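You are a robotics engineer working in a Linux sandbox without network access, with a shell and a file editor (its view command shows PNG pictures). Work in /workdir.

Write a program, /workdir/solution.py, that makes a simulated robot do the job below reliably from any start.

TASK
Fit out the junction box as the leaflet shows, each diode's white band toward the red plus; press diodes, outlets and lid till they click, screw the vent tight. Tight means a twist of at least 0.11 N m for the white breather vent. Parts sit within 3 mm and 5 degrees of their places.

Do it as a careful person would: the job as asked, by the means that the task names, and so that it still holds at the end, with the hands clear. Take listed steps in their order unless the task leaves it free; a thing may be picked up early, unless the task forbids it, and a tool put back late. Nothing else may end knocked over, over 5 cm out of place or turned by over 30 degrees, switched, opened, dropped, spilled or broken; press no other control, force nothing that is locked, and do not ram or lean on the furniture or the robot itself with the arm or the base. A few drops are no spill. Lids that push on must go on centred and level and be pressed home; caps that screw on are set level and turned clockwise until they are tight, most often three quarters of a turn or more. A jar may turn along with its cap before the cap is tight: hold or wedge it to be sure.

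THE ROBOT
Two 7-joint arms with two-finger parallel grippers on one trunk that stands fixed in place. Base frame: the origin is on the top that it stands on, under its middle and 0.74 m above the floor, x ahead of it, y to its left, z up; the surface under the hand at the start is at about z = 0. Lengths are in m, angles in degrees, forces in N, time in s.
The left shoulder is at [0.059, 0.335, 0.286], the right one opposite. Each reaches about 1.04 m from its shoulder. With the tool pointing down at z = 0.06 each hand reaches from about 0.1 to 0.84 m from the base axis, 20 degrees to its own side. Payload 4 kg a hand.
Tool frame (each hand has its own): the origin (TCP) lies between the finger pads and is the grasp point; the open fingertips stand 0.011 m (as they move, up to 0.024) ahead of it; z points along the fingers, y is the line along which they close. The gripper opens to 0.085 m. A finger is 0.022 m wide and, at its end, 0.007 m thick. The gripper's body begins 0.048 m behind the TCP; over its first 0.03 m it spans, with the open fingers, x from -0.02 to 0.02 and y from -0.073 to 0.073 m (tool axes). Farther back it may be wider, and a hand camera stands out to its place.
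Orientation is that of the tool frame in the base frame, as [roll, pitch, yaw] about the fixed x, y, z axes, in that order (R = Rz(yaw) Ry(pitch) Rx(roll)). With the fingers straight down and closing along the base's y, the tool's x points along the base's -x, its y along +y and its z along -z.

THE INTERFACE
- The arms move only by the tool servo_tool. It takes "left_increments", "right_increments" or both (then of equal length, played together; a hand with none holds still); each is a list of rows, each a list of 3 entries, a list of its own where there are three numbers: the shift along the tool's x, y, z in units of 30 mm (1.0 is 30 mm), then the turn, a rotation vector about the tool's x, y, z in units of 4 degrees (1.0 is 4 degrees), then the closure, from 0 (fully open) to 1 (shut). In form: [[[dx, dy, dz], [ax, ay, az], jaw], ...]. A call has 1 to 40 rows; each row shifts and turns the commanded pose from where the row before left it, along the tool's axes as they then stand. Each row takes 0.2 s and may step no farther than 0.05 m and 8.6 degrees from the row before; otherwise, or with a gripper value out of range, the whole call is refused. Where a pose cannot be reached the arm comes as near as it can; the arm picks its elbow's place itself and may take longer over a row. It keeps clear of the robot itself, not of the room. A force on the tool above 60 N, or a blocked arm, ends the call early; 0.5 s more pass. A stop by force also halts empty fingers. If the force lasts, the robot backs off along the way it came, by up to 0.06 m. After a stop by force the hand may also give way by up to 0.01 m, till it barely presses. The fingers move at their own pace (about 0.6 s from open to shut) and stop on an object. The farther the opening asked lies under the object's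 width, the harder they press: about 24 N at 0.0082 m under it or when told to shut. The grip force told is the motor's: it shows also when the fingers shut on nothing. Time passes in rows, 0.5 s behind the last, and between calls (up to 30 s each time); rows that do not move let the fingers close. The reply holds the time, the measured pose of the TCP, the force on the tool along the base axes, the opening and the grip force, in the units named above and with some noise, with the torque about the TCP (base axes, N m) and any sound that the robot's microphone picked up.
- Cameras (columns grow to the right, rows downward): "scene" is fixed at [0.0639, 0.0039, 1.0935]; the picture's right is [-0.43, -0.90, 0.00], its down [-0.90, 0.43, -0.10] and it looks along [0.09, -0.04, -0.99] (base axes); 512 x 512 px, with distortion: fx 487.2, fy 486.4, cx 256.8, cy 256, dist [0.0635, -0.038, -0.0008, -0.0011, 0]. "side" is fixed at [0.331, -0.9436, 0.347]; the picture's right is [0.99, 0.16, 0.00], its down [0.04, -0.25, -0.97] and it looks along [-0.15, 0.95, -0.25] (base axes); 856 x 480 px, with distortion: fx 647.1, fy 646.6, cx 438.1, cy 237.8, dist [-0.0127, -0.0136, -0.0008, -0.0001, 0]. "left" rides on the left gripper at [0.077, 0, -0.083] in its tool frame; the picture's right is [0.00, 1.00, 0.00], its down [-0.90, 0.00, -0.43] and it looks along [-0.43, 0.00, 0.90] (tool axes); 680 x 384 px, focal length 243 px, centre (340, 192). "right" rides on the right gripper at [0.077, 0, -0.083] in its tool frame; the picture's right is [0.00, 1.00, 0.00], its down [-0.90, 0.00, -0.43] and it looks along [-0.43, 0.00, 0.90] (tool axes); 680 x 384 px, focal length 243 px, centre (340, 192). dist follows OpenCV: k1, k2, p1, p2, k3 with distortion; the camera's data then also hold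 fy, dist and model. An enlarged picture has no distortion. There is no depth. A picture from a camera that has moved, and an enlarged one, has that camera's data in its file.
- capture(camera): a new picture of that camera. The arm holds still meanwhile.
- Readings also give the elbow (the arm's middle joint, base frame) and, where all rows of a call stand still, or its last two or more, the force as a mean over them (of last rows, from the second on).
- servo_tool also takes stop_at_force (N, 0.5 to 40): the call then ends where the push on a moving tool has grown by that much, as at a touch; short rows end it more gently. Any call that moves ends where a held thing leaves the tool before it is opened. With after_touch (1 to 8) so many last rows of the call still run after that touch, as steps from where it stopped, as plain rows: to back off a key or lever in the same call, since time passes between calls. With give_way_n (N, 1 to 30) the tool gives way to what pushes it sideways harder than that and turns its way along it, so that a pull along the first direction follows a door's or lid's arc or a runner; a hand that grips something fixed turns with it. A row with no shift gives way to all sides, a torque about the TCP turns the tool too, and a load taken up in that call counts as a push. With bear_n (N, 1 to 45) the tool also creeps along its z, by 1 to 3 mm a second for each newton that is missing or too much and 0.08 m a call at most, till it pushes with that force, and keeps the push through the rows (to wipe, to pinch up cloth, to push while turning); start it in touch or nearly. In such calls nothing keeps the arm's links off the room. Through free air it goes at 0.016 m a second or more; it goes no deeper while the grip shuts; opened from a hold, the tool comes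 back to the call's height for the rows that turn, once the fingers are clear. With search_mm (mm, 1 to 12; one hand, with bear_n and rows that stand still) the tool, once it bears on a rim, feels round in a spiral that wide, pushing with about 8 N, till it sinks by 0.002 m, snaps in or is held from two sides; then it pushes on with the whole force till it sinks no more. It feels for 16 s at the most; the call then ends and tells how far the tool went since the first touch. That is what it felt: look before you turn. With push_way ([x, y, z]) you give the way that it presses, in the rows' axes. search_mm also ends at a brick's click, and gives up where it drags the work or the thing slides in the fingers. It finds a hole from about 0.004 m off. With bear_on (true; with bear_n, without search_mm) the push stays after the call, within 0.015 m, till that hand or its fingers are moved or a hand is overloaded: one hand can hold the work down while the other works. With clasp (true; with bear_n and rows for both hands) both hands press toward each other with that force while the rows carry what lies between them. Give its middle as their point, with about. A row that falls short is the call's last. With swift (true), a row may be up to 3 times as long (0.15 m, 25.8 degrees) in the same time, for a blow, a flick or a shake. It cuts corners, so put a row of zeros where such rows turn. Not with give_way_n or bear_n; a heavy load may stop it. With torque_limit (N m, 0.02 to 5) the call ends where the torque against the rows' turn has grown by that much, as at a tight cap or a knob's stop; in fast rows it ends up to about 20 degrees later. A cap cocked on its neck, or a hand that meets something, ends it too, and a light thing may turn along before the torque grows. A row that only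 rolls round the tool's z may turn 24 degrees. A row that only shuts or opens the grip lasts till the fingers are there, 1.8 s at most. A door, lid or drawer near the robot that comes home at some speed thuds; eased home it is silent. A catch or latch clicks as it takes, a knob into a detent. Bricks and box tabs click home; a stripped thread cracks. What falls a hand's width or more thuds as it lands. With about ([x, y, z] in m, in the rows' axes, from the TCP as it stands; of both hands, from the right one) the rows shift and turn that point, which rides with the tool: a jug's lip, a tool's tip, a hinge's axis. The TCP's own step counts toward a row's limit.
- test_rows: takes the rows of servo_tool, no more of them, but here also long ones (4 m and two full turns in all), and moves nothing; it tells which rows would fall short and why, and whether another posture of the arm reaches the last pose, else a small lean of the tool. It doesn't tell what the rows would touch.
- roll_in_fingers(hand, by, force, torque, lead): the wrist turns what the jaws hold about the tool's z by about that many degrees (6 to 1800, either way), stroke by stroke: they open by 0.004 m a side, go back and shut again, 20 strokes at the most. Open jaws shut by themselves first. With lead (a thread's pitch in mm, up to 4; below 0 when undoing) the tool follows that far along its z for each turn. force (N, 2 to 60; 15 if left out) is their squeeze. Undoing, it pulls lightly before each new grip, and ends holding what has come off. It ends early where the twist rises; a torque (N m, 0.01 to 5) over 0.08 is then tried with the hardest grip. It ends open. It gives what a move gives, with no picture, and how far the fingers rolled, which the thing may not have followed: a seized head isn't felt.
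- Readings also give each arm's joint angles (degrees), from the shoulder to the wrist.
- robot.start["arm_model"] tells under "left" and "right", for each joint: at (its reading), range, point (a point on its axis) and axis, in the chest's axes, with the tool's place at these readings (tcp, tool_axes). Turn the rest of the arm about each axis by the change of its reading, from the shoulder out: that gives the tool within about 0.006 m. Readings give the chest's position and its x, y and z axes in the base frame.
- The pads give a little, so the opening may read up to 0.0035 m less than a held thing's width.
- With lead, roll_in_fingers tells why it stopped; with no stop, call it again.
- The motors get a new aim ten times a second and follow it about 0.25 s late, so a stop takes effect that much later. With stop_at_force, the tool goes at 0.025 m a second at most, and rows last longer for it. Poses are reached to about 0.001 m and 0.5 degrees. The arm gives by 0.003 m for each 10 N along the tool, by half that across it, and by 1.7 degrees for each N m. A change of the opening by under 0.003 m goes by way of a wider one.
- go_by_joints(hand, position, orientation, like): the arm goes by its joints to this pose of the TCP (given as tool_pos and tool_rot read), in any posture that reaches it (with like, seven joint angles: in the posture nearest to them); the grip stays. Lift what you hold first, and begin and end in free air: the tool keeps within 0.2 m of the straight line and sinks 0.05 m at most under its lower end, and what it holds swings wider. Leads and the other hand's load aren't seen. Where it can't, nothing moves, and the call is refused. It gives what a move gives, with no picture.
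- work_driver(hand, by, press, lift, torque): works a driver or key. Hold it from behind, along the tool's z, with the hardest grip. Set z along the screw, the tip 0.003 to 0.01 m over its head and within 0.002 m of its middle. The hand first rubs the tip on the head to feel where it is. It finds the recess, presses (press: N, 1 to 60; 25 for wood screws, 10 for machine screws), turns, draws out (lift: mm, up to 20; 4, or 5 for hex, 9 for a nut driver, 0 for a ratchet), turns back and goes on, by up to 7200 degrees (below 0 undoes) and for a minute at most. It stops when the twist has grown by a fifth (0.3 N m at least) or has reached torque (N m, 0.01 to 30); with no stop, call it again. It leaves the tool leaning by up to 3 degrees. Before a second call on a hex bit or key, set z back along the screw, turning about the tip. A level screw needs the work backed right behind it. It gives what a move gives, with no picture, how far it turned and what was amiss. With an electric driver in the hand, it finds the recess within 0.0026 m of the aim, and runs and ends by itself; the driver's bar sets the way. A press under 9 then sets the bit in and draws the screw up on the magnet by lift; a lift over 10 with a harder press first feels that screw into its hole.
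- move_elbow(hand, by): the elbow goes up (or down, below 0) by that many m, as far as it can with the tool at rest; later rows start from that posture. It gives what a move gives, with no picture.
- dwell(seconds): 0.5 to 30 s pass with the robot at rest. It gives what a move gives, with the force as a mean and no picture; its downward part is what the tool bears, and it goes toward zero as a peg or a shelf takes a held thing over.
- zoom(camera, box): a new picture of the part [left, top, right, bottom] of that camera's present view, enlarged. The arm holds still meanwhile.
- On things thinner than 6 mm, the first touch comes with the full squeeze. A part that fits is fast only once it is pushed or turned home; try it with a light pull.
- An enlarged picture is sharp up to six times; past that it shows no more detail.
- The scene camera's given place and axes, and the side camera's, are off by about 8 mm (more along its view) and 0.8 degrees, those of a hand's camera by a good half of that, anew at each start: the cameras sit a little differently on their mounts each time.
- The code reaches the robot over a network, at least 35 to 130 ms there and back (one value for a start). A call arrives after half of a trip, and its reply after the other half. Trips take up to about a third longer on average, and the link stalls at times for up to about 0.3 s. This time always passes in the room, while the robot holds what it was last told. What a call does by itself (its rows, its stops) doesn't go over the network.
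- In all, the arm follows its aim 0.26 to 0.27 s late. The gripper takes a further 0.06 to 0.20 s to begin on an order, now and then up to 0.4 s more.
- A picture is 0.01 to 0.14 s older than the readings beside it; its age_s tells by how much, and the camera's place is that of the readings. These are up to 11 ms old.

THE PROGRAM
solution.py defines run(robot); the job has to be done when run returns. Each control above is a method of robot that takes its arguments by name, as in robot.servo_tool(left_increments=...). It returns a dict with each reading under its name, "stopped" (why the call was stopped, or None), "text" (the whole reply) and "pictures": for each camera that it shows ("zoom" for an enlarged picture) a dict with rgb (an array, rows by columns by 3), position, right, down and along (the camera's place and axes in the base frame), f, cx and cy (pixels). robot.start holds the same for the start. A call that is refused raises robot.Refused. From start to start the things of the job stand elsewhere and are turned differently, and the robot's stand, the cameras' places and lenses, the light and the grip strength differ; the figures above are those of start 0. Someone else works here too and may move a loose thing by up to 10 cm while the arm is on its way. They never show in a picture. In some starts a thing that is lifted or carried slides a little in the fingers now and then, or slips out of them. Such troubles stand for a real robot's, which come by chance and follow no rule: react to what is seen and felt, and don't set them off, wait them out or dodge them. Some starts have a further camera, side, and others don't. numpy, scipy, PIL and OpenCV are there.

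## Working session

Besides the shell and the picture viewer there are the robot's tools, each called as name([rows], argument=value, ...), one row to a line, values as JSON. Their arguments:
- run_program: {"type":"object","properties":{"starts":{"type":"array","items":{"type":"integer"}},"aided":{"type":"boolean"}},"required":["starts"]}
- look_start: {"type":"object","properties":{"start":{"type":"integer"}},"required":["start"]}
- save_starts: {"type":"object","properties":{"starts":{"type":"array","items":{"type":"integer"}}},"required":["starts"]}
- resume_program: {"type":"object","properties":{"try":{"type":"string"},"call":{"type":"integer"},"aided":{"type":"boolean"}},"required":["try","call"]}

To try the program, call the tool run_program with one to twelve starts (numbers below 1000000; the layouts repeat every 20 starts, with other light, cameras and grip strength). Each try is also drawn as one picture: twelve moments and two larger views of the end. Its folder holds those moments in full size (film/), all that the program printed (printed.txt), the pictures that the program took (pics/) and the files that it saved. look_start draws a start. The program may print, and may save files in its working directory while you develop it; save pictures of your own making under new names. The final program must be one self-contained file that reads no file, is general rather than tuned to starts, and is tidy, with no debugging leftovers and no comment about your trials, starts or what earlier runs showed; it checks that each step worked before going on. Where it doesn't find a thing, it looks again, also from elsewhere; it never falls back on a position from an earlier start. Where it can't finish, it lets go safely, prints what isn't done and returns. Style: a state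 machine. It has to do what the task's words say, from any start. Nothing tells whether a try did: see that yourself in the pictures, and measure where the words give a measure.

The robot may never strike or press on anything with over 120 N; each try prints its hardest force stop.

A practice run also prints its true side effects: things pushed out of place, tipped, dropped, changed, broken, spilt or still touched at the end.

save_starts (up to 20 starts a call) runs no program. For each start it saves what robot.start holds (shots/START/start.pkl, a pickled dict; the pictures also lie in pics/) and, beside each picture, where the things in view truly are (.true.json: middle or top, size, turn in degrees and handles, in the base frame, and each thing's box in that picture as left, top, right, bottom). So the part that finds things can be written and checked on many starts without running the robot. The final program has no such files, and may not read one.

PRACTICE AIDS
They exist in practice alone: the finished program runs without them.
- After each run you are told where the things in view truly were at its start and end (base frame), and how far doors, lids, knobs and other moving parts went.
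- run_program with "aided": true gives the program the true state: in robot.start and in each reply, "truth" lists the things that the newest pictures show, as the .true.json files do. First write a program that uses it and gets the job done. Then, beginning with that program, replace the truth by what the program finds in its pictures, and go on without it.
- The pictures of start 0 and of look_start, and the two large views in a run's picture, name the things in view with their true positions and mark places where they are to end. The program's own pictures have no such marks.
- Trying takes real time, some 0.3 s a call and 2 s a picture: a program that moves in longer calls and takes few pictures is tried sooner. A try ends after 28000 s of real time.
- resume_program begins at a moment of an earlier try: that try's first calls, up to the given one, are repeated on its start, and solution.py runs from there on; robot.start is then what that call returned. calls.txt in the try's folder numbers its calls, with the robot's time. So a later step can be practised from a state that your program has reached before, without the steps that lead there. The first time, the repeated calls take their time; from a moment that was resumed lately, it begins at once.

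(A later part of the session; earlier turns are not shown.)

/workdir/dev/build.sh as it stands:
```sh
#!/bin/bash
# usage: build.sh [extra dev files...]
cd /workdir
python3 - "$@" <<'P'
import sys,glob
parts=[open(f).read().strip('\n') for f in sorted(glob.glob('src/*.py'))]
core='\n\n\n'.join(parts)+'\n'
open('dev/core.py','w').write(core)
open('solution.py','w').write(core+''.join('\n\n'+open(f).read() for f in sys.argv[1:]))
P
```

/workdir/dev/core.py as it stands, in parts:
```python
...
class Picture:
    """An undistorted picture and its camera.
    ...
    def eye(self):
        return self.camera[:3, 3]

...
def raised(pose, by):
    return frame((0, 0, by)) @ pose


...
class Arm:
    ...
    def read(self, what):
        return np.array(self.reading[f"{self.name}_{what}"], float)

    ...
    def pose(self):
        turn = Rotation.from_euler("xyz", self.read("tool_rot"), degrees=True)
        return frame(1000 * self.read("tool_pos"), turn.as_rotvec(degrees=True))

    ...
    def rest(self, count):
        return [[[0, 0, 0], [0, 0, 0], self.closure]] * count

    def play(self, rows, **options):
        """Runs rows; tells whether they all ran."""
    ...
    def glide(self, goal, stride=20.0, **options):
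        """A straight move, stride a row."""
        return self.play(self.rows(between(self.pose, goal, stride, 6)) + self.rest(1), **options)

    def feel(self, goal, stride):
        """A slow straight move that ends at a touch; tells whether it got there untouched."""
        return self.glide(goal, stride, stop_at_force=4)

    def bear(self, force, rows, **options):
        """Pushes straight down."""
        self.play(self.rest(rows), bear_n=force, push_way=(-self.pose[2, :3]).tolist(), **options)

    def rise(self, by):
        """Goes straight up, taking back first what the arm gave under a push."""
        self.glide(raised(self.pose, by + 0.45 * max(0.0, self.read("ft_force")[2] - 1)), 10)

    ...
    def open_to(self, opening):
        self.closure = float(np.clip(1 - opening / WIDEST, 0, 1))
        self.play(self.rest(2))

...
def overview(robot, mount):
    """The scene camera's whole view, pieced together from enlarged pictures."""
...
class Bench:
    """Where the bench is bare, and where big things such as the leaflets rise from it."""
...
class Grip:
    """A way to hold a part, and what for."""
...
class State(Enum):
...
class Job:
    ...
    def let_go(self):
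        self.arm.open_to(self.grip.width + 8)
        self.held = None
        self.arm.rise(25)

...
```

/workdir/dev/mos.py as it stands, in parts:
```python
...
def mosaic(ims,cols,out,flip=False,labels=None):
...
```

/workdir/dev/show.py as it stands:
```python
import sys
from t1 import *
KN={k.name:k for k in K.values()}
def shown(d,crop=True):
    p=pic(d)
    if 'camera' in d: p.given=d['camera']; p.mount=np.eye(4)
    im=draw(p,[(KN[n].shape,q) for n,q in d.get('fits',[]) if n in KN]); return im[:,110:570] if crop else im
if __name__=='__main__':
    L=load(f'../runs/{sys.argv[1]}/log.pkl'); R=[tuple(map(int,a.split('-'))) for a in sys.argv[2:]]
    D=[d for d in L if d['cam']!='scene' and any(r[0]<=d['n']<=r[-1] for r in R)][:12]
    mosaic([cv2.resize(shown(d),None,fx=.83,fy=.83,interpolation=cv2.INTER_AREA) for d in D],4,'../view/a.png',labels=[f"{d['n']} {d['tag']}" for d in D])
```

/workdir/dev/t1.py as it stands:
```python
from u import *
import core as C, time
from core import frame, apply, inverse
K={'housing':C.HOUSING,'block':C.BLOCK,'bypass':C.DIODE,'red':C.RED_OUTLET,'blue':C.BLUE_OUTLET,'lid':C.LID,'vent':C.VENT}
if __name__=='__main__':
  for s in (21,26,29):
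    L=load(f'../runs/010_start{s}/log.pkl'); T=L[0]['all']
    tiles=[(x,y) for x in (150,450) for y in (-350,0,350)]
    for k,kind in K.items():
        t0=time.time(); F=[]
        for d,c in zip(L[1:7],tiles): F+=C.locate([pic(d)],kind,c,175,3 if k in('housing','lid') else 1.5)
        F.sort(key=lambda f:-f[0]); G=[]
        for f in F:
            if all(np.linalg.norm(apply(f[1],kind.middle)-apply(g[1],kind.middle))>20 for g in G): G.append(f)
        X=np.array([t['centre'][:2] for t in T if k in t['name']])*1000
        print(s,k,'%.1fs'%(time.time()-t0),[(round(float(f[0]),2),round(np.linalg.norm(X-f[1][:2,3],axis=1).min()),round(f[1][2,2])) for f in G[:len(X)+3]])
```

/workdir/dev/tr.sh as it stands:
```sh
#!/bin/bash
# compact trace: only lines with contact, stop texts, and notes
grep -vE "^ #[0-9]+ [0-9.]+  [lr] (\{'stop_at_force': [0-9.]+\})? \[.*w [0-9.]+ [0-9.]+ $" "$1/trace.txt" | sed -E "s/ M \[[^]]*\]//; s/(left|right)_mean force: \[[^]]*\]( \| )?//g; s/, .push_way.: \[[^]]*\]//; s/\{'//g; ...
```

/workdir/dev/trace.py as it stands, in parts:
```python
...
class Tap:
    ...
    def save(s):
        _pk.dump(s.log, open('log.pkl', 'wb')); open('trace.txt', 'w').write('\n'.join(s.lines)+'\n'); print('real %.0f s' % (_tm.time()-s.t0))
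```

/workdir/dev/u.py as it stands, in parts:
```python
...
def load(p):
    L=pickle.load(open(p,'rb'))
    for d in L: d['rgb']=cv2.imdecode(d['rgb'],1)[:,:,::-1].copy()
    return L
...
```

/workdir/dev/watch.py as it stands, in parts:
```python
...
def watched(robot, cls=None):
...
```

```bash
cd /workdir/dev; cat > show2.py <<'P'
import sys
from show import *
ims=[];lab=[]
for a in sys.argv[1:]:
    run,ns=a.split(':'); L=pickle.load(open(f'../runs/{run}/log.pkl','rb'))
    for n in ns.split(','):
        d=min((d for d in L if d['cam']!='scene'),key=lambda d:abs(d['n']-int(n))); d=dict(d); d['rgb']=cv2.imdecode(d['rgb'],1)[:,:,::-1].copy()
        ims.append(cv2.resize(shown(d),None,fx=.83,fy=.83,interpolation=cv2.INTER_AREA)); lab.append(f"{run.split('start')[1]}:{d['n']} {d['tag']}")
mosaic(ims,4,'../view/a.png',labels=lab)
P
OMP_NUM_THREADS=1 python3 show2.py 015_start9:974,971 015_start8:327,353 015_start18:188,191 015_start9:803,833; sed -n '/#187 /,/#195 /p' ../runs/015_start18/trace.txt | cut -c1-110
```

```text
 #187 257.3  r  [382.4, -152.8, 71.0] F [-0.3, 1.3, 0.2] M [0.04, 0.02, 0.0] w 60.3 0.0 left_mean force: [0.1,
== CHECK diode call 187 cpu 42
   fit diode [0.43, 0.08, -0.09, 0.36, 0.07, 0.31] 0.94
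== FIND diode call 188 cpu 42
 #190 263.7  r  [600.3, 66.7, 101.3] F [0.2, -0.5, 0.0] M [-0.01, -0.03, 0.0] w 85.2 0.0 left_mean force: [0.1
 #193 265.8  r  [535.1, 0.5, 101.2] F [0.1, -0.1, 0.8] M [0.0, -0.05, -0.04] w 85.2 0.0 left_mean force: [-0.2
   locate diode [(0.8, [515.1, 86.4, 0.2], [0.01, 0.01, 1.0]), (0.39, [519.6, 96.5, 7.0], [1.0, -0.01, 0.01])]
== PICK diode call 194 cpu 47
 #196 269.6  r  [514.5, 84.8, 87.8] F [-0.3, -0.2, 0.2] M [0.01, -0.02, 0.04] w 25.5 0.1 left_mean force: [0.2
   fit diode [-0.23, -0.11, -0.04, 0.43, 0.29, -0.02] 0.9
 #198 272.0  r {'stop_at_force': 4} [516.5, 85.0, 53.1] F [0.3, -0.7, 0.1] M [0.0, 0.01, 0.0] w 25.5 0.1 
   fit diode [0.14, 0.11, -0.01, 0.37, 0.12, -0.05] 0.9
 #200 273.9  r {'stop_at_force': 4} [515.6, 85.5, 33.8] F [0.4, 0.3, 0.6] M [0.03, 0.03, 0.02] w 25.5 0.1 
   fit diode [-0.25, -0.18, -0.01, 0.11, 0.18, -0.03] 0.93
 #202 275.5  r  [516.1, 85.9, 34.3] F [-1.0, -0.5, -0.4] M [0.02, -0.01, 0.06] w 13.8 24.0 left_mean force: [-
 #203 276.8  r  [516.3, 86.1, 45.7] F [0.0, -0.4, -0.6] M [0.0, 0.0, 0.02] w 13.8 23.5 
   fit diode [0.04, -0.07, 0.05, -0.5, -0.16, 0.13] 0.84
   grip right 14 26 0.0 None
== CARRY diode call 204 cpu 47
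 #206 280.1  r  [382.1, -179.1, 79.7] F [0.0, 1.4, 0.1] M [0.01, -0.03, -0.02] w 13.8 23.7 left_mean force: [0
   fit diode [0.03, -0.29, -0.01, -0.73, -0.16, 0.03] 0.93
   fit housing [0.54, -0.33, 0.0, 0.0, 0.0, 0.22] 0.79
 #209 282.4  r {'stop_at_force': 4} [384.8, -180.8, 56.8] F [-0.2, -0.5, -0.3] M [0.03, 0.01, -0.02] w 13.8 23
   off [0.42, -0.62, 9.66, 0.14, 0.09, -0.08]
 #210 283.4  r {'stop_at_force': 4} [384.7, -180.7, 56.7] F [0.2, -0.5, -0.3] M [-0.01, -0.02, 0.01] w 13.8 23
   off [0.32, -0.52, 9.56, 0.14, 0.09, -0.08]
 #211 284.5  r {'stop_at_force': 4} [383.8, -179.5, 56.5] F [-0.3, 0.0, -0.3] M [-0.03, 0.01, 0.0] w 13.8 23.7
   off [-0.4, 0.26, 9.35, -0.56, -0.21, 0.02]
== INSERT diode call 211 cpu 47
 #212 286.2  r {'stop_at_force': 4} [384.0, -179.6, 52.9] F [0.5, 0.3, -0.5] M [0.0, 0.0, 0.01] w 13.8 24.0 st
 #213 288.0  r {'bear_n': 6, 'push_way': [-0.01221700083524761, 0.0017451981114501892, 0.9999238466874082]} [3
   off [0.1, 0.32, 4.35, -0.46, -0.21, -0.09]
 #214 290.5  r {'bear_n': 10, 'push_way': [-0.013962180339145324, 0.0017451582382868227, 0.9999010010710563], 
 #215 292.7  r {'bear_n': 8, 'push_way': [-0.017452406437283713, 3.209238430557093e-16, 0.9998476951563912]} [
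   off [-0.24, 0.4, 0.15, -0.16, -0.31, -0.19]
 #216 294.4  r  [383.8, -179.6, 47.3] F [-0.4, -0.2, -0.6] M [-0.05, -0.03, 0.04] w 22.6 0.1 left_mean force: 
 #217 295.9  r  [383.5, -179.7, 68.4] F [-0.2, 0.5, 0.4] M [0.0, 0.0, -0.04] w 22.6 0.1 
== PRESS diode call 217 cpu 47
 #218 297.1  r  [383.5, -179.7, 68.3] F [-0.3, 0.2, 0.6] M [0.01, -0.02, 0.01] w 0.0 16.7 left_mean force: [0.
 #219 298.2  r {'stop_at_force': 4} [384.6, -179.8, 68.5] F [-0.9, 0.1, -0.1] M [0.01, 0.0, 0.06] w 0.0 17.3 
 #220 300.6  r {'stop_at_force': 4} [383.6, -180.0, 56.1] F [-0.8, 0.2, 0.7] M [0.02, 0.02, 0.03] w 0.0 17.6 s
 #221 303.3  r {'bear_n': 22, 'push_way': [0.001745328365898594, -0.003490646098659134, 0.9999923845803572]} [
 #222 304.7  r  [382.8, -180.0, 71.6] F [0.3, 0.1, 0.0] M [0.01, 0.03, -0.02] w 0.0 17.4 
 #223 306.4  r  [382.8, -180.0, 71.3] F [-0.4, 0.2, -1.0] M [-0.01, -0.03, -0.01] w 60.2 0.0 left_mean force: 
== CHECK diode call 223 cpu 47
   fit diode [0.2, 0.52, -0.1, 0.07, 0.07, 0.24] 0.95
== FIND diode call 224 cpu 47
 #226 311.6  r  [376.2, -221.8, 101.1] F [-0.5, 0.0, -0.5] M [0.0, 0.0, 0.0] w 84.7 0.1 left_mean force: [0.22
 #229 313.9  r  [314.4, -286.5, 100.8] F [-0.7, 1.0, -0.7] M [0.0, 0.04, 0.04] w 84.7 0.1 left_mean force: [0.
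   locate diode [(0.78, [301.2, -212.7, 7.3], [-1.0, 0.0, 0.0]), (0.71, [285.0, -192.5, 7.3], [1.0, 0.0, 0.01]
== PICK diode call 230 cpu 52
 #232 318.9  r  [285.4, -192.0, 84.1] F [0.2, 0.1, -0.3] M [0.02, -0.02, -0.01] w 28.1 0.0 left_mean force: [0
   fit diode [0.14, -0.04, -0.41, 0.63, 0.73, -0.2] 0.9
 #234 321.4  r {'stop_at_force': 4} [286.0, -193.9, 48.4] F [0.1, -0.4, -0.2] M [0.01, 0.03, -0.01] w 28.1 0.0
   fit diode [0.2, -0.26, 0.16, -0.72, 0.4, -0.12] 0.88
 #236 323.2  r {'stop_at_force': 4} [284.6, -191.9, 29.4] F [0.3, -0.4, -0.2] M [-0.01, 0.0, -0.01] w 28.1 0.0
   fit diode [0.05, 0.5, -1.18, 2.24, -0.09, 0.73] 0.85
 #238 324.9  r  [284.6, -191.9, 29.4] F [0.1, 0.1, 0.4] M [0.05, 0.01, 0.0] w 22.9 24.4 left_mean force: [0.27
 #239 326.1  r  [285.5, -192.1, 41.6] F [0.6, 0.1, -0.5] M [0.0, 0.01, 0.0] w 22.9 23.8 
   fit diode [0.05, -0.19, -0.02, -0.26, -0.22, 0.1] 0.9
   grip right 23 29 9.25 [-0.0, -0.0, 1.0]
== SET_DOWN diode call 240 cpu 52
 #242 334.8  r  [320.8, -295.0, 57.5] F [0.3, 0.9, -0.7] M [-0.01, 0.0, -0.01] w 22.9 23.6 left_mean force: [-
   fit diode [0.01, -0.07, -0.11, -0.26, 0.12, 0.15] 0.89
 #244 337.0  r {'stop_at_force': 4} [323.9, -295.3, 32.1] F [1.2, 0.4, -0.7] M [-0.01, 0.0, 0.01] w 22.9 23.9 
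 #245 339.8  r {'stop_at_force': 4} [321.6, -296.8, 26.5] F [-0.4, -0.8, 0.0] M [0.0, -0.02, 0.01] w 22.9 24.1
 #246 341.0  r  [321.6, -296.8, 26.5] F [0.7, 0.0, -0.1] M [-0.01, 0.0, 0.03] w 30.7 0.1 left_mean force: [-0.
 #247 342.5  r  [321.4, -296.6, 51.7] F [1.1, 0.2, -0.7] M [0.01, 0.01, -0.01] w 30.7 0.1 
== FIND diode call 247 cpu 52
 #249 345.7  r  [375.5, -239.2, 100.5] F [0.0, 0.5, 0.2] M [0.02, -0.02, 0.01] w 84.9 0.0 left_mean force: [0.
 #251 347.1  r  [374.9, -237.2, 178.1] F [-0.6, -0.3, 0.4] M [0.03, -0.01, 0.05] w 84.9 0.0 
 #252 348.2  r  [375.4, -239.7, 179.6] F [0.0, -0.1, 0.9] M [-0.01, -0.03, 0.0] w 84.9 0.1 
 #253 352.0 move_elbow r {'by': 0.3} [376.1, -238.9, 179.5] F [0.7, -1.0, -0.1] M [0.01, 0.04, 0.0] w 84.9 0.1
 #255 354.4  r  [284.1, -247.3, 101.8] F [0.3, 0.1, -0.6] M [0.02, 0.02, -0.01] w 84.9 0.1 left_mean force: [-
   locate diode [(0.66, [313.1, -310.3, 7.1], [1.0, 0.0, -0.0]), (0.6, [326.0, -287.7, 7.0], [-1.0, 0.0, 0.0])
== PICK diode call 256 cpu 54
 #258 360.8  r  [187.4, -652.1, 228.7] F [0.1, -0.3, 0.0] M [-0.04, 0.0, 0.0] w 84.9 0.1 left_mean force: [-0.
 #260 370.0  l  [325.2, -286.1, 78.1] F [0.7, 0.3, 0.5] M [-0.03, 0.0, -0.01] w 28.4 0.0 
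 #261 371.0  l  [325.0, -286.1, 78.7] F [-0.3, -0.5, -0.1] M [0.03, 0.0, 0.0] w 28.4 0.0 left_mean force: [-0.
   fit diode [-0.03, -0.12, 0.28, -0.2, -0.64, 0.07] 0.73
 #263 373.5  l {'stop_at_force': 4} [326.4, -287.9, 46.4] F [0.0, 0.6, -0.3] M [-0.01, 0.02, 0.03] w 28.4 0.0 
   fit diode [-0.03, -0.03, -0.23, -0.12, 0.09, -0.04] 0.73
 #265 375.5  l {'stop_at_force': 4} [326.7, -287.3, 26.2] F [0.0, -0.1, 2.7] M [0.1, 0.0, 0.02] w 28.4 0.1 
   fit diode [-0.05, 0.21, -0.02, 0.26, 0.16, -0.31] 0.73
 #267 377.0  l  [326.0, -286.9, 26.1] F [-1.0, -0.4, 3.5] M [0.07, 0.03, 0.04] w 22.8 24.0 left_mean force: [-
 #268 378.2  l  [327.4, -287.7, 38.4] F [0.2, -0.1, 0.1] M [0.01, 0.02, -0.01] w 22.8 23.8 
   fit diode [-0.1, -0.07, -0.06, 0.46, 0.45, -0.29] 0.8
   grip left 23 29 3.0 [0.0, 0.0, 1.0]
== SET_DOWN diode call 269 cpu 55
 #270 left hand would fall short: row 14, 15, 16, 17, 18, 19, 20, 21, 22, 23, 24, 25, 26, 27, 28, 29 (row 14: 
 #271 380.2  l  [326.7, -284.6, 181.3] F [-0.3, -0.2, -0.8] M [0.0, 0.0, -0.02] w 22.8 24.3 
 #272 381.2  l  [328.2, -288.6, 178.9] F [0.7, -0.3, -0.2] M [0.01, 0.01, -0.05] w 22.8 23.8 
 #273 383.3 move_elbow l {'by': 0.3} [328.4, -288.5, 179.2] F [0.0, -0.4, -0.3] M [0.04, 0.0, -0.02] w 22.8 23
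 #274 left hand would fall short: row 12, 13, 14, 15, 16, 17, 18, 19, 20, 21, 22, 23, 24, 25, 26, 27 (row 12: 
!! SETBACK the arm finds no way to a pose
== RECOVER diode call 274 cpu 55
 #275 384.9  l  [326.8, -288.9, 199.1] F [-0.2, 0.4, -0.3] M [0.0, 0.0, 0.0] w 22.8 24.4 
== SET_DOWN diode call 275 cpu 55
 #276 left hand would fall short: row 12, 13, 14, 15, 16, 17, 18, 19, 20, 21, 22, 23, 24, 25, 26, 27 (row 12: 
 #277 386.1  l  [326.8, -288.8, 198.8] F [-0.7, 0.2, -0.2] M [0.0, -0.02, -0.02] w 22.8 23.7 left_mean force: 
 #278 387.1  l  [326.8, -288.8, 198.9] F [0.9, 0.5, 1.1] M [0.02, -0.03, 0.03] w 22.8 23.9 
 #279 388.6 move_elbow l {'by': 0.3} [327.0, -288.8, 199.0] F [-0.3, -0.6, -0.5] M [0.0, 0.03, 0.0] w 22.8 23.
 #280 left hand would fall short: row 12, 13, 14, 15, 16, 17, 18, 19, 20, 21, 22, 23, 24, 25, 26, 27 (row 12: 
!! SETBACK the arm finds no way to a pose
== RECOVER diode call 280 cpu 55
 #281 390.1  l  [327.1, -289.1, 218.5] F [-0.3, 0.2, -0.6] M [-0.01, 0.0, -0.02] w 22.8 23.8 
== SET_DOWN diode call 281 cpu 55
 #282 left hand would fall short: row 12, 13, 14, 15, 16, 17, 18, 19, 20, 21, 22, 23, 24, 25, 26, 27 (row 12: 
 #283 391.3  l  [327.1, -289.2, 218.3] F [0.1, -0.4, -0.4] M [0.01, 0.03, -0.02] w 22.8 23.3 left_mean force: 
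 #284 392.4  l  [327.1, -289.4, 219.2] F [0.6, -0.7, -0.9] M [0.03, -0.03, 0.02] w 22.8 23.9 
 #285 393.3 move_elbow l {'by': 0.3} [327.1, -289.3, 219.1] F [-0.1, 0.1, 0.4] M [0.02, 0.01, -0.02] w 22.8 23
 #286 left hand would fall short: row 12, 13, 14, 15, 16, 17, 18, 19, 20, 21, 22, 23, 24, 25, 26, 27 (row 12: 
!! SETBACK the arm finds no way to a pose
== RECOVER diode call 286 cpu 55
 #287 394.9  l  [326.9, -288.9, 239.2] F [0.4, 0.2, -0.2] M [0.04, 0.01, 0.01] w 22.8 23.9 
== SET_DOWN diode call 287 cpu 55
 #288 left hand would fall short: row 12, 13, 14, 15, 16, 17, 18, 19, 20, 21, 22, 23, 24, 25, 26, 27 (row 12: 
 #289 396.1  l  [326.8, -288.9, 238.9] F [0.5, 0.1, 0.1] M [0.01, 0.01, 0.01] w 22.8 24.0 left_mean force: [0.
 #290 397.1  l  [326.7, -289.0, 239.8] F [-0.1, 0.6, -0.1] M [0.02, -0.02, 0.01] w 22.8 23.8 
 #291 398.1 move_elbow l {'by': 0.3} [326.6, -289.0, 239.6] F [-0.5, 0.1, -0.7] M [-0.02, 0.02, -0.01] w 22.8 
 #292 left hand would fall short: row 12, 13, 14, 15, 16, 17, 18, 19, 20, 21, 22, 23, 24, 25, 26, 27 (row 12: 
!! SETBACK the arm finds no way to a pose
== RECOVER diode call 292 cpu 55
 #293 399.7  l  [328.2, -289.1, 259.7] F [0.5, -0.4, 0.6] M [-0.03, 0.01, 0.0] w 22.8 23.5 
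== SET_DOWN diode call 293 cpu 55
 #294 left hand would fall short: row 12, 13, 14, 15, 16, 17, 18, 19, 20, 21, 22, 23, 24, 25, 26, 27 (row 12: 
 #295 400.9  l  [328.2, -289.0, 259.3] F [0.1, -0.5, 0.5] M [0.01, 0.0, -0.03] w 22.8 23.9 left_mean force: [-
 #296 402.0  l  [328.2, -289.0, 259.4] F [0.3, 0.3, -0.2] M [-0.02, 0.02, 0.01] w 22.8 23.5 
 #297 402.9 move_elbow l {'by': 0.3} [328.2, -289.0, 259.4] F [0.1, 0.3, -0.3] M [-0.03, 0.01, 0.0] w 22.8 23.
 #298 left hand would fall short: row 12, 13, 14, 15, 16, 17, 18, 19, 20, 21, 22, 23, 24, 25, 26, 27 (row 12: 
!! SETBACK the arm finds no way to a pose
== RECOVER diode call 298 cpu 55
 #299 404.5  l  [327.3, -288.8, 281.1] F [0.7, 0.2, -1.0] M [0.01, -0.02, -0.01] w 22.8 23.1 
== SET_DOWN diode call 299 cpu 55
 #300 left hand would fall short: row 12, 13, 14, 15, 16, 17, 18, 19, 20, 21, 22, 23, 24, 25, 26, 27 (row 12: 
 #301 405.7  l  [327.3, -288.7, 280.9] F [-0.9, -0.1, 0.4] M [-0.01, 0.01, -0.02] w 22.8 23.5 left_mean force:
 #302 406.8  l  [327.3, -288.7, 280.9] F [-0.6, -0.3, -1.0] M [-0.01, 0.01, 0.0] w 22.8 24.1 
 #303 407.7 move_elbow l {'by': 0.3} [327.3, -288.7, 280.9] F [0.0, -0.6, -0.9] M [0.01, 0.01, -0.01] w 22.8 2
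 #304 left hand would fall short: row 12, 13, 14, 15, 16, 17, 18, 19, 20, 21, 22, 23, 24, 25, 26, 27 (row 12: 
!! SETBACK the arm finds no way to a pose
== RECOVER diode call 304 cpu 55
 #305 409.3  l  [326.9, -288.7, 300.2] F [-0.3, -0.2, 0.5] M [-0.02, -0.01, -0.02] w 22.8 24.0 
== SET_DOWN diode call 305 cpu 55
 #306 left hand would fall short: row 12, 13, 14, 15, 16, 17, 18, 19, 20, 21, 22, 23, 24, 25, 26, 27 (row 12: 
 #307 410.5  l  [326.9, -288.6, 300.0] F [0.1, -0.4, -0.1] M [0.01, -0.02, 0.01] w 22.8 24.5 left_mean force: 
 #308 411.6  l  [327.3, -289.9, 300.5] F [0.2, 0.3, -0.4] M [0.03, 0.02, -0.01] w 22.8 23.8 
 #309 412.5 move_elbow l {'by': 0.3} [327.5, -290.0, 300.8] F [-0.3, -0.1, -0.4] M [0.01, 0.01, -0.03] w 22.8 
 #310 left hand would fall short: row 12, 13, 14, 15, 16, 17, 18, 19, 20, 21, 22, 23, 24, 25, 26, 27 (row 12: 
!! SETBACK the arm finds no way to a pose
== RECOVER diode call 310 cpu 55
 #311 414.1  l  [326.2, -290.3, 321.1] F [0.3, 1.1, 0.1] M [0.01, 0.03, 0.01] w 22.8 24.1 
== SET_DOWN diode call 311 cpu 55
 #312 left hand would fall short: row 12, 13, 14, 15, 16, 17, 18, 19, 20, 21, 22, 23, 24, 25, 26, 27 (row 12: 
 #313 415.3  l  [326.2, -290.3, 320.8] F [0.0, 0.3, 0.3] M [0.0, 0.02, 0.0] w 22.8 24.2 left_mean force: [-0.2
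 #314 416.3  l  [326.2, -290.3, 320.8] F [0.8, -0.7, 0.4] M [0.05, -0.01, 0.01] w 22.8 24.1 
 #315 417.3 move_elbow l {'by': 0.3} [326.2, -290.3, 320.8] F [-0.1, -0.2, 0.7] M [0.02, -0.01, 0.0] w 22.8 23
 #316 left hand would fall short: row 12, 13, 14, 15, 16, 17, 18, 19, 20, 21, 22, 23, 24, 25, 26, 27 (row 12: 
!! SETBACK the arm finds no way to a pose
== FINISH diode call 316 cpu 55
== SET_DOWN diode call 316 cpu 55
 #317 left hand would fall short: row 12, 13, 14, 15, 16, 17, 18, 19, 20, 21, 22, 23, 24, 25, 26, 27 (row 12: 
 #318 418.6  l  [326.2, -290.3, 320.8] F [-0.2, 0.7, -0.9] M [-0.01, 0.0, 0.0] w 22.8 23.6 left_mean force: [-
 #319 419.7  l  [326.2, -290.3, 320.8] F [-0.1, 0.0, 0.3] M [0.03, 0.02, -0.01] w 22.8 23.5 left_mean force: [
 #320 420.6 move_elbow l {'by': 0.3} [326.2, -290.3, 320.8] F [1.4, 0.0, 0.4] M [0.02, -0.05, -0.01] w 22.8 24
 #321 left hand would fall short: row 12, 13, 14, 15, 16, 17, 18, 19, 20, 21, 22, 23, 24, 25, 26, 27 (row 12: 
!! SETBACK the arm finds no way to a pose
!! SETBACK the arm finds no way to a pose
```

View /workdir/view/a.png

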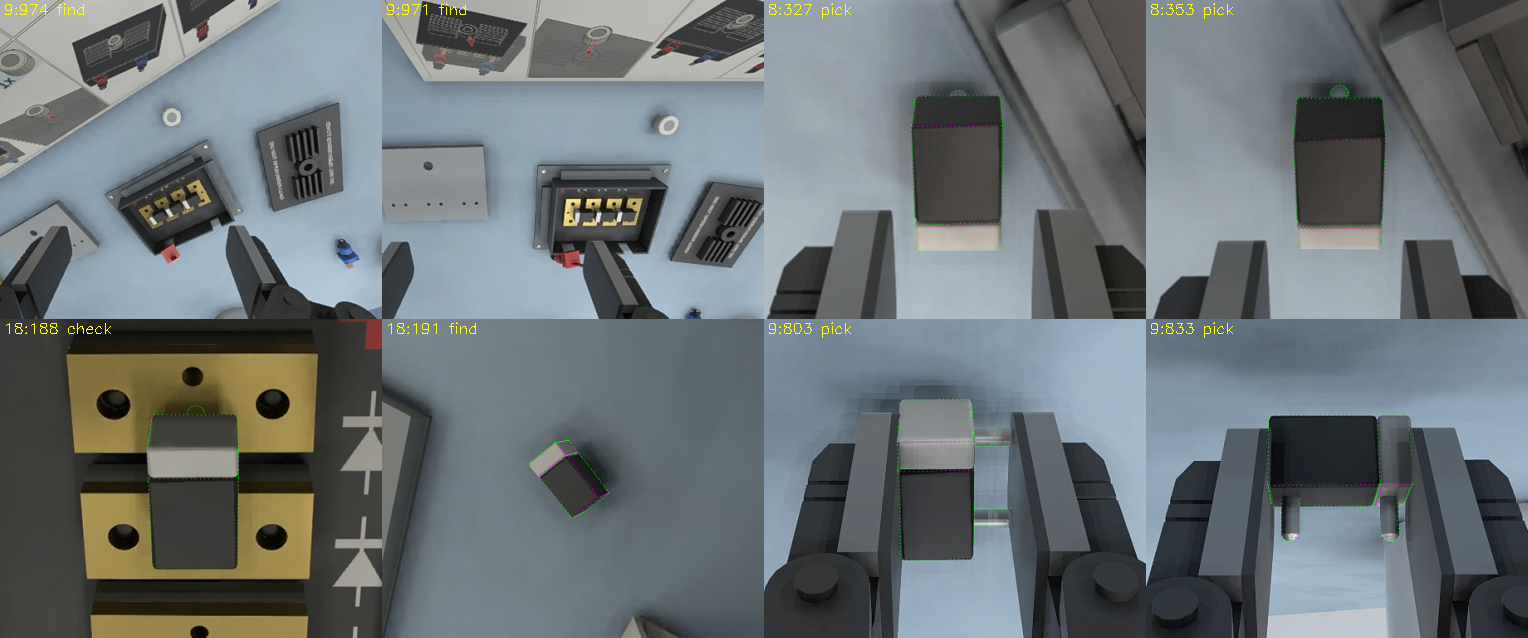

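```bash
cd /workdir; dev/tr.sh runs/015_start9 130 | awk '/FIND diode/{f=1} /FIND red/{exit} f' | grep -E "locate|grip |SETBACK|TOUCH" | sed -E 's/\) \(.*//; s/stopped in row//' | cut -c1-100 | tail -62; cd dev; python3 - <<'P'
import pickle
for s in (8,1,9):
    L=pickle.load(open(f'../runs/015_start{s}/log.pkl','rb')); last={}
    for d in L:
        if d['cam']=='scene': continue
        j=[round(x) for x in d['read'][d['cam']+'_joint angles']]; h=d['cam']
        if h in last and (j[5]<0)!=(last[h][1][5]<0): print(s,h,last[h],'->',d['n'],d['tag'],j,d['read'][h+'_tool_rot'])
        last[h]=(d['n'],j,d['read'][h+'_tool_rot'])
P
```

```text
   grip right 19 31 50.0 [1.0 0.0 0.0]
 #417 531.6  r saf: 4} [265.0 299.7 24.6] F [-0.3 0.8 0.4] w 18.9 32.4  9 : TOUCH
   locate diode [(0.72 [269.7 291.0 6.8] [1.0 0.01 -0.0]
   grip right 19 31 50.0 [1.0 0.0 0.0]
 #440 557.0  r saf: 4} [266.0 300.9 25.3] F [-0.3 -0.9 0.5] w 18.8 33.0  9 : TOUCH
   locate diode [(0.72 [270.2 292.4 6.6] [1.0 0.01 -0.02]
   grip right 19 31 50.0 [1.0 0.0 0.0]
 #463 581.6  r saf: 4} [264.7 300.4 25.9] F [1.6 -0.5 0.5] w 18.8 32.8  10 : TOUCH
   locate diode [(0.77 [271.2 292.6 6.8] [1.0 0.01 -0.01]
   grip right 19 31 50.0 [1.0 0.0 0.0]
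 #486 606.9  r saf: 4} [263.3 300.1 26.3] F [0.7 0.4 1.6] w 18.8 33.0  9 : TOUCH
   locate diode [(0.72 [269.4 292.5 6.9] [1.0 0.01 -0.01]
   grip right 19 31 50.0 [1.0 0.0 0.0]
   locate diode [(0.74 [269.3 292.2 6.8] [1.0 0.01 -0.02]
   grip right 19 31 50.0 [1.0 0.0 0.0]
   locate diode [(0.77 [269.6 292.6 6.9] [1.0 0.02 -0.0]
   grip right 19 31 50.0 [1.0 0.0 0.0]
 #555 681.6  r saf: 4} [265.2 300.2 25.6] F [0.2 -0.4 1.0] w 19.0 32.8  9 : TOUCH
   locate diode [(0.75 [270.2 291.3 6.7] [1.0 0.01 -0.01]
   grip right 19 31 50.0 [1.0 0.0 0.0]
 #578 706.1  r saf: 4} [268.0 301.3 25.0] F [0.2 0.5 1.3] w 18.9 32.6  9 : TOUCH
   locate diode [(0.78 [271.4 292.3 6.9] [1.0 0.01 -0.0]
   grip right 19 31 50.0 [1.0 0.0 0.0]
 #601 730.9  r saf: 4} [264.9 300.3 25.9] F [-0.4 0.1 1.2] w 18.8 32.7  9 : TOUCH
   locate diode [(0.74 [269.3 291.3 6.8] [1.0 0.01 -0.01]
   grip right 19 31 50.0 [1.0 0.0 0.0]
 #624 756.4  r saf: 4} [264.3 301.1 24.4] F [0.4 0.0 0.9] w 18.7 32.7  9 : TOUCH
   locate diode [(0.76 [269.5 292.9 6.8] [1.0 0.01 -0.0]
   grip right 19 31 50.0 [1.0 0.0 0.0]
 #647 781.5  r saf: 4} [265.4 301.1 25.9] F [0.3 0.0 0.9] w 18.7 32.8  10 : TOUCH
   locate diode [(0.74 [269.3 292.1 6.7] [1.0 0.01 -0.01]
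   grip right 19 31 50.0 [1.0 0.0 0.0]
 #670 806.3  r saf: 4} [262.7 300.8 27.6] F [-0.7 0.0 0.4] w 19.0 33.3  8 : TOUCH
   locate diode [(0.74 [269.2 294.0 7.1] [1.0 0.02 0.0]
   grip right 19 31 50.0 [1.0 0.0 0.0]
 #693 831.0  r saf: 4} [264.5 301.3 27.0] F [0.1 -0.4 0.2] w 18.6 33.1  10 : TOUCH
   locate diode [(0.75 [268.8 292.8 6.9] [1.0 0.02 -0.0]
   grip right 19 31 50.0 [1.0 0.0 0.0]
   locate diode [(0.75 [268.7 293.3 6.8] [1.0 0.02 -0.01]
   grip right 19 31 50.0 [1.0 0.0 0.0]
 #739 882.8  r saf: 4} [266.5 300.7 25.0] F [1.0 0.8 0.2] w 18.8 32.8  11 : TOUCH
   locate diode [(0.75 [270.3 292.2 6.9] [1.0 0.02 -0.0]
   grip right 19 31 50.0 [1.0 0.0 0.0]
 #762 907.5  r saf: 4} [264.5 301.8 25.2] F [0.8 -0.3 0.3] w 18.9 32.5  10 : TOUCH
   locate diode [(0.77 [269.3 293.6 6.8] [1.0 0.01 -0.0]
   grip right 19 31 50.0 [1.0 0.0 0.0]
 #785 933.1  r saf: 4} [263.9 301.7 25.8] F [0.5 0.2 -0.7] w 18.9 32.7  11 : TOUCH
   locate diode [(0.73 [268.5 293.6 6.8] [1.0 0.01 -0.0]
   grip right 19 31 50.0 [1.0 0.0 0.0]
!! SETBACK  6 : the held thing left the tool; the commanded pose is now the measured one
   locate diode [(0.89 [214.9 300.9 18.6] [-0.0 -0.0 -1.0]
   grip right 23 35 0.0 [1.0 -0.0 -0.0]
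!! SETBACK  8 : the held thing left the tool; the commanded pose is now the measured one
   locate diode [(0.82 [288.6 230.5 7.2] [-1.0 0.0 0.01]
   grip right 19 31 50.0 [-1.0 -0.0 -0.0]
 #868 1065.4  r saf: 4} [264.4 299.6 27.3] F [0.7 -0.2 0.5] w 18.7 32.7  9 : TOUCH
   locate diode [(0.82 [259.8 291.4 6.9] [-1.0 0.0 -0.0]
   grip left 23 35 6.25 [-0.0 -0.0 1.0]
   locate diode [(0.83 [233.1 74.9 0.2] [0.01 0.01 1.0]
   grip left 14 26 0.0 None
 #920 1135.6  l saf: 4} [334.5 -54.9 51.9] F [0.3 0.4 0.5] w 14.0 32.6  6 : TOUCH
 #928 1149.5  l saf: 4} [333.9 -55.4 56.1] F [1.0 0.2 1.6] w 0.0 24.6  9 : TOUCH
8 left (371, [80, 42, 23, 111, 6, 44, -128], [-180.0, -23.2, 62.7]) -> 374 carry [43, 33, 16, 118, 117, -33, -65] [-179.5, -24.1, -90.8]
1 left (179, [72, 38, -18, 98, 15, 47, -96], [-180.0, -0.1, 0.1]) -> 182 pick [58, 49, 32, 116, 106, -78, -14] [179.9, -50.3, -139.6]
```

```bash
cd /workdir/dev; cat > mkres.py <<'P'
"""usage: mkres.py RUN CALL -> dev/res.py holding the job state at that call"""
import sys,pickle,zlib,base64,itertools,numpy as np,cv2
import core as C
run,call=sys.argv[1],int(sys.argv[2])
S=pickle.load(open(f'../runs/{run}/snaps.pkl','rb')); k=max(n for n in S if n<=call); s=S[k]; print('state',k,s['state'],s['done'])
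L=[d for d in pickle.load(open(f'../runs/{sys.argv[3] if len(sys.argv)>3 else run}/log.pkl','rb')) if d['cam']=='scene'][:9]
for d in L: d['rgb']=cv2.imdecode(d['rgb'],1)[:,:,::-1].copy()
w=dict(L[4]); sc=179/512; w.update(f=L[4]['f']*sc,cx=166+L[4]['cx']*sc,cy=166+L[4]['cy']*sc,rgb=np.zeros((512,512,3)))
class R:
    start={'pictures':{'scene':w}}; it=iter(L)
    def zoom(self,**k): return {'pictures':{'zoom':next(self.it)}}
p=C.overview(R(),np.eye(4))
s['scene']=dict(jpg=cv2.imencode('.jpg',p.rgb.astype(np.uint8),[cv2.IMWRITE_JPEG_QUALITY,80,cv2.IMWRITE_JPEG_SAMPLING_FACTOR,0x111111])[1].tobytes(),f=p.focal,cx=p.centre[0]+.5,cy=p.centre[1]+.5,**{k:list(map(float,w[k])) for k in('position','right','down','along')})
blob=base64.b85encode(zlib.compress(pickle.dumps(s)))
open('res.py','w').write('_BLOB = %r\n'%blob+'''
def resumed(robot, cls=None):
    import zlib, base64
    s = _pk.loads(zlib.decompress(base64.b85decode(_BLOB)))
    st = dict(robot.start); st['pictures'] = dict(st.get('pictures') or {})
    for c in ('left', 'right', 'scene'): st['pictures'][c] = robot.capture(camera=c)['pictures'][c]
    if 'left_tool_pos' not in st: st.update({k: v for k, v in robot.dwell(seconds=0.5).items() if k != 'pictures'})
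    class P:
        start = st
        def __getattr__(self, n): return getattr(robot, n)
    R, job = watched(P(), cls)
    for a, (m, g, c) in zip(job.arms, s['arms']): a.mount[:] = m; a.lens.given = g; a.closure = c; a.shoulder = np.array([59., -335*a.sign, 286])
    job.arm = job.arms[s['arm'] == 'right']
    for k in ('housing', 'held', 'seat', 'part', 'last_seen', 'scene_mount'): setattr(job, k, s[k])
    job.grip = s['grip'] and Grip(**s['grip'])
    for seat in s['seats']: job.fitted.append((job.steps.pop(0)[0].shape, seat))
    job.scene = Picture(dict(s['scene'], rgb=cv2.imdecode(np.frombuffer(s['scene']['jpg'], np.uint8), 1)), job.scene_mount)
    job.bench = Bench(job.scene, job.housing)
    first = State[s['state'].upper()]; job.survey = lambda: first
    return R, job
def run(robot):
    R, job = resumed(robot)
    try: job.run()
    finally: R.save(); _pk.dump(R.snaps, open('snaps.pkl', 'wb'))
''')
print(len(blob))
P
python3 mkres.py 015_start0 388
cat > e5.py <<'P'
class J(Job):
    def screw(self):
        arm = self.arm
        for i in range(4):
            arm.reading = self.robot.roll_in_fingers(hand=arm.name, by=720, force=15, torque=0.16, lead=1.5)
            print({k: v for k, v in arm.reading.items() if not k.startswith(('left', 'right', 'chest', 'text', 'pic', 'truth'))}, arm.reading['text'].split('chest axes')[1][50:], arm.pose[2, 3])
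        self.let_go()
        return State.CHECK
def run(robot):
    print([k for k in robot.start if not k.startswith(('left', 'right'))])
    R, job = resumed(robot, J); arm = job.arm
    try:
        for f in (32, 42): arm.bear(f, 10)
        arm.rise(15); arm.open_to(36)
        arm.feel(raised(arm.pose, 68-arm.pose[2, 3]), 4); arm.open_to(0)
        for i in range(3):
            arm.glide(raised(arm.pose, 1.5), 1); arm.play(arm.rest(5)); print(arm.pose[2, 3], arm.read('mean force'), [(t['name'][:12], t['centre']) for t in R.capture(camera='scene')['truth'] if 'lid' in t['name'] or 'outlet' in t['name']])
        arm.feel(raised(arm.pose, -8), 1); job.let_go()
        job.survey = lambda: State.CHECK
        job.run()
    finally: R.save()
P
cd ..; dev/build.sh dev/trace.py dev/watch.py dev/res.py dev/e5.py; python3 -c "import solution"; ls -la solution.py
```

```text
state 384 press 9
244659
-rw-r--r-- 1 agent agent 312133 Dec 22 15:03 solution.py
```

resume_program(try="015_start0", call=388, aided=true)

```text
start 0: the program ran to its end; ended at 742 s after 56 calls; force stops 0; side effects: none; picture: runs/016_start0/film.png
truly, at the start (base frame, m): brass terminal block middle [0.181, -0.068, 0.005], turned 87.0 degrees; brass terminal block middle [0.493, 0.075, 0.005], turned 7.0 degrees; brass terminal block middle [0.157, 0.243, 0.005], turned 107.0 degrees; brass terminal block middle [0.498, -0.159, 0.005], turned -107.0 degrees; bypass diode middle [0.259, 0.055, 0.01], turned 89.0 degrees; bypass diode middle [0.512, -0.01, 0.01], turned 124.0 degrees; bypass diode middle [0.278, 0.215, 0.01], turned 79.0 degrees; red cable outlet middle [0.338, -0.26, 0.01], turned 92.0 degrees; blue cable outlet middle [0.08, -0.208,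 0.01], turned 92.0 degrees; finned lid middle [0.456, -0.283, 0.011], turned 102.0 degrees; white breather vent middle [0.284, -0.109, 0.01], turned -91.0 degrees; scrap tray middle [0.428, 0.33, 0.015], turned -90.0 degrees; diode board middle [0.408, 0.11, 0.006], turned -90.0 degrees; worn wheel middle [0.288, 0.34, 0.013], turned -90.0 degrees; roller leaflet middle [0.637, 0.48, 0.133], turned -90.0 degrees; junction box housing middle [0.378, -0.08, 0.021], turned -90.0 degrees
truly, at the end (base frame, m): brass terminal block middle [0.383, -0.041, 0.015], turned 91.0 degrees; brass terminal block middle [0.384, -0.119, 0.015], turned 90.0 degrees; brass terminal block middle [0.384, -0.093, 0.015], turned -89.0 degrees; brass terminal block middle [0.384, -0.067, 0.015], turned -89.0 degrees; bypass diode middle [0.384, -0.054, 0.023], turned -89.0 degrees; bypass diode middle [0.384, -0.079, 0.023], turned -89.0 degrees; bypass diode middle [0.384, -0.106, 0.023], turned -89.0 degrees; red cable outlet middle [0.328, -0.041, 0.026], turned -90.0 degrees; blue cable outlet middle [0.329, -0.119, 0.026], turned -90.0 degrees; finned lid middle [0.378, -0.08, 0.042], turned 91.0 degrees; white breather vent middle [0.378, -0.08, 0.056], turned 160.0 degrees; roller parts board middle [0.368, 0.62, 0.01], turned -90.0 degrees; untidy teal t-shirt middle [0.316, -0.79, 0.008], its own corners (two of the hem, then the upper outer ends) [[0.125, -0.697, 0.002], [0.232, -0.61, 0.002], [0.13, -0.799, 0.008], [0.117, -0.723, 0.001]], the middle of its top edge [0.453, -0.603, 0.011], 33% lying open; new wheel middle [0.428, 0.62, 0.021], turned -90.0 degrees; worn wheel middle [0.288, 0.34, 0.013], turned -90.0 degrees
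['stopped', 'text', 'time', 'chest position', 'chest axes', 'truth', 'pictures', 'arm_model']
65.3 [-5.08 -2.9  20.83] [('red cable ou', [0.329, -0.04, 0.026]), ('blue cable o', [0.329, -0.118, 0.026]), ('finned lid', [0.379, -0.079, 0.042])]
65.3 [-3.27 -3.   18.21] [('red cable ou', [0.329, -0.04, 0.026]), ('blue cable o', [0.329, -0.118, 0.026]), ('finned lid', [0.379, -0.079, 0.042])]
65.3 [-3.54 -1.63 14.02] [('red cable ou', [0.329, -0.04, 0.026]), ('blue cable o', [0.329, -0.118, 0.026]), ('finned lid', [0.379, -0.079, 0.042])]
{'stopped': None, 'time': 672.5, 'fingers rolled': 720.0, 'strokes': 5} 0]]
fingers rolled: 720.0
strokes: 5 82.8
{'stopped': 'the twist at the wrist rose to the torque asked for', 'time': 710.5, 'fingers rolled': 336.0, 'strokes': 4} 0]]
fingers rolled: 336.0
strokes: 4
stopped: the twist at the wrist rose to the torque asked for 81.10000000000001
{'stopped': 'the twist at the wrist rose to the torque asked for', 'time': 722.0, 'fingers rolled': 2.0, 'strokes': 2} 0]]
fingers rolled: 2.0
strokes: 2
stopped: the twist at the wrist rose to the torque asked for 81.0
{'stopped': 'the twist at the wrist rose to the torque asked for', 'time': 733.1, 'fingers rolled': 2.0, 'strokes': 2} 0]]
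fingers rolled: 2.0
strokes: 2
stopped: the twist at the wrist rose to the torque asked for 81.0
All parts are fitted.
real 253 s
```

```bash
cd /workdir; sed -E "s/ M \[[^]]*\]//; s/(left|right)_mean force: \[[^]]*\]( \| )?//g; s/, .push_way.: \[[^]]*\]//" runs/016_start0/trace.txt | cut -c1-150 | awk 'NR<=10 || /bear|roll|off|heard/'
```

```text
 #1 557.5  r {'bear_n': 32} [381.2, -78.8, 43.3] F [2.4, -0.2, 6.4] w 78.0 0.8 
 #2 560.1  r {'bear_n': 42} [381.7, -78.4, 28.3] F [-5.6, -7.4, 41.5] w 87.0 0.0 
 #3 561.8  r  [378.4, -79.5, 44.7] F [-1.0, -0.9, 6.8] w 80.9 3.5 
 #4 568.0  r  [378.6, -79.4, 48.3] F [-1.6, -1.0, 8.2] w 76.3 3.6 
 #5 569.6  r {'stop_at_force': 4} [382.3, -79.6, 63.7] F [1.3, -2.1, 17.7] w 37.9 3.5 stopped in row 5 (right hand): the held thing left the tool; the
 #6 571.3  r  [378.6, -79.2, 65.2] F [-4.0, -4.4, 25.0] w 22.7 23.5 
 #7 572.5  r  [378.6, -79.2, 65.3] F [-4.8, -2.8, 21.3] w 22.7 23.7 
 #8 574.1  r  [378.6, -79.2, 65.3] F [-6.3, -3.3, 20.2] w 22.7 23.1 
 #10 575.4  r  [378.6, -79.2, 65.3] F [-3.2, -4.2, 18.3] w 22.7 23.0 
 #11 577.0  r  [378.6, -79.2, 65.3] F [-2.6, -3.1, 18.8] w 22.7 23.1 
   off [-0.06, -0.0, 12.06, -0.02, 0.13, -0.23]
 #42 608.8  r {'bear_n': 6} [378.3, -79.8, 91.7] F [-1.5, -1.3, 6.2] w 21.6 24.1 
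   off [-0.21, 0.17, 11.86, -0.02, 0.13, -0.23]
 #43 622.1  r {'bear_n': 10, 'search_mm': 3} [378.1, -79.3, 84.8] F [0.5, 0.1, 0.2] w 21.6 23.6 the right tool went since the first touch: [0.0, 0.000
 #44 624.4  r {'bear_n': 8} [378.2, -79.3, 84.7] F [-2.2, -1.7, 7.0] w 21.6 24.0 
   off [-0.76, 0.01, 4.86, 0.09, 0.3, -0.13]
 #45 672.5 roll_in_fingers r {'by': 720, 'force': 15, 'torque': 0.16, 'lead': 1.5} [378.0, -79.7, 82.8] F [-0.5, -0.5, -0.4] w 32.1 0.0 fingers rolled
 #46 710.5 roll_in_fingers r {'by': 720, 'force': 15, 'torque': 0.16, 'lead': 1.5} [378.6, -80.2, 81.1] F [0.3, 0.9, 0.3] w 32.1 0.0 fingers rolled: 3
 #47 722.0 roll_in_fingers r {'by': 720, 'force': 15, 'torque': 0.16, 'lead': 1.5} [378.4, -80.3, 81.0] F [0.2, 1.0, 0.2] w 32.1 0.0 fingers rolled: 2
 #48 733.1 roll_in_fingers r {'by': 720, 'force': 15, 'torque': 0.16, 'lead': 1.5} [378.4, -80.3, 81.0] F [0.5, -0.1, -0.6] w 32.1 0.0 fingers rolled:
```

```bash
cd /workdir; sed -E "s/ M \[[^]]*\]//; s/(left|right)_mean force: \[[^]]*\]( \| )?//g; s/, .push_way.: \[[^]]*\]//" runs/016_start0/trace.txt | cut -c1-220 | awk '/PICK vent/{f=1} /#44/{exit} f' | tail -19; cd dev;  OMP_NUM_THREADS=1 python3 show2.py 016_start0:31,34,35 015_start0:410
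```

```text
 #29 595.3  r {'stop_at_force': 4} [284.1, -108.7, 52.5] F [0.5, 0.5, 0.8] w 33.1 0.1 
   fit vent [0.06, 0.04, 0.01, 0.14, 0.42, -0.49] 0.89
 #31 597.1  r {'stop_at_force': 4} [284.1, -110.5, 34.2] F [-0.7, 0.4, -0.2] w 33.1 0.1 
   fit vent [-0.02, -0.09, -0.01, 0.28, 0.1, 3.83] 0.81
 #33 598.5  r  [284.3, -110.0, 34.4] F [-0.4, 0.3, 2.6] w 21.6 23.9 
 #34 599.7  r  [284.8, -110.0, 46.2] F [0.1, 0.1, -0.9] w 21.6 24.1 
   fit vent [-0.22, -0.14, -0.03, -0.55, 0.1, 0.18] 0.83
   grip right 21.7 33.7 0.0 None
== CARRY vent call 35 cpu 3
 #37 604.1  r  [378.5, -80.2, 96.4] F [0.5, -0.4, 0.2] w 21.6 23.8 
   fit vent [-0.19, 0.02, 0.02, 0.03, 0.55, 0.04] 0.83
   fit housing [-0.22, 0.28, 0.0, 0.0, 0.0, -0.19] 0.6
 #40 605.8  r {'stop_at_force': 4} [378.1, -79.9, 91.9] F [0.3, 0.0, 0.7] w 21.6 24.3 stopped in row 3 (right hand): TOUCH
   off [-0.06, -0.0, 12.06, -0.02, 0.13, -0.23]
== INSERT vent call 40 cpu 4
 #41 607.0  r {'stop_at_force': 4} [378.1, -80.0, 91.9] F [-0.4, -0.8, 1.6] w 21.6 24.0 stopped in row 3 (right hand): TOUCH
 #42 608.8  r {'bear_n': 6} [378.3, -79.8, 91.7] F [-1.5, -1.3, 6.2] w 21.6 24.1 
   off [-0.21, 0.17, 11.86, -0.02, 0.13, -0.23]
 #43 622.1  r {'bear_n': 10, 'search_mm': 3} [378.1, -79.3, 84.8] F [0.5, 0.1, 0.2] w 21.6 23.6 the right tool went since the first touch: [0.0, 0.0003, -0.0069] | stopped in row 5 (right hand): it sank and bears again, 
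```

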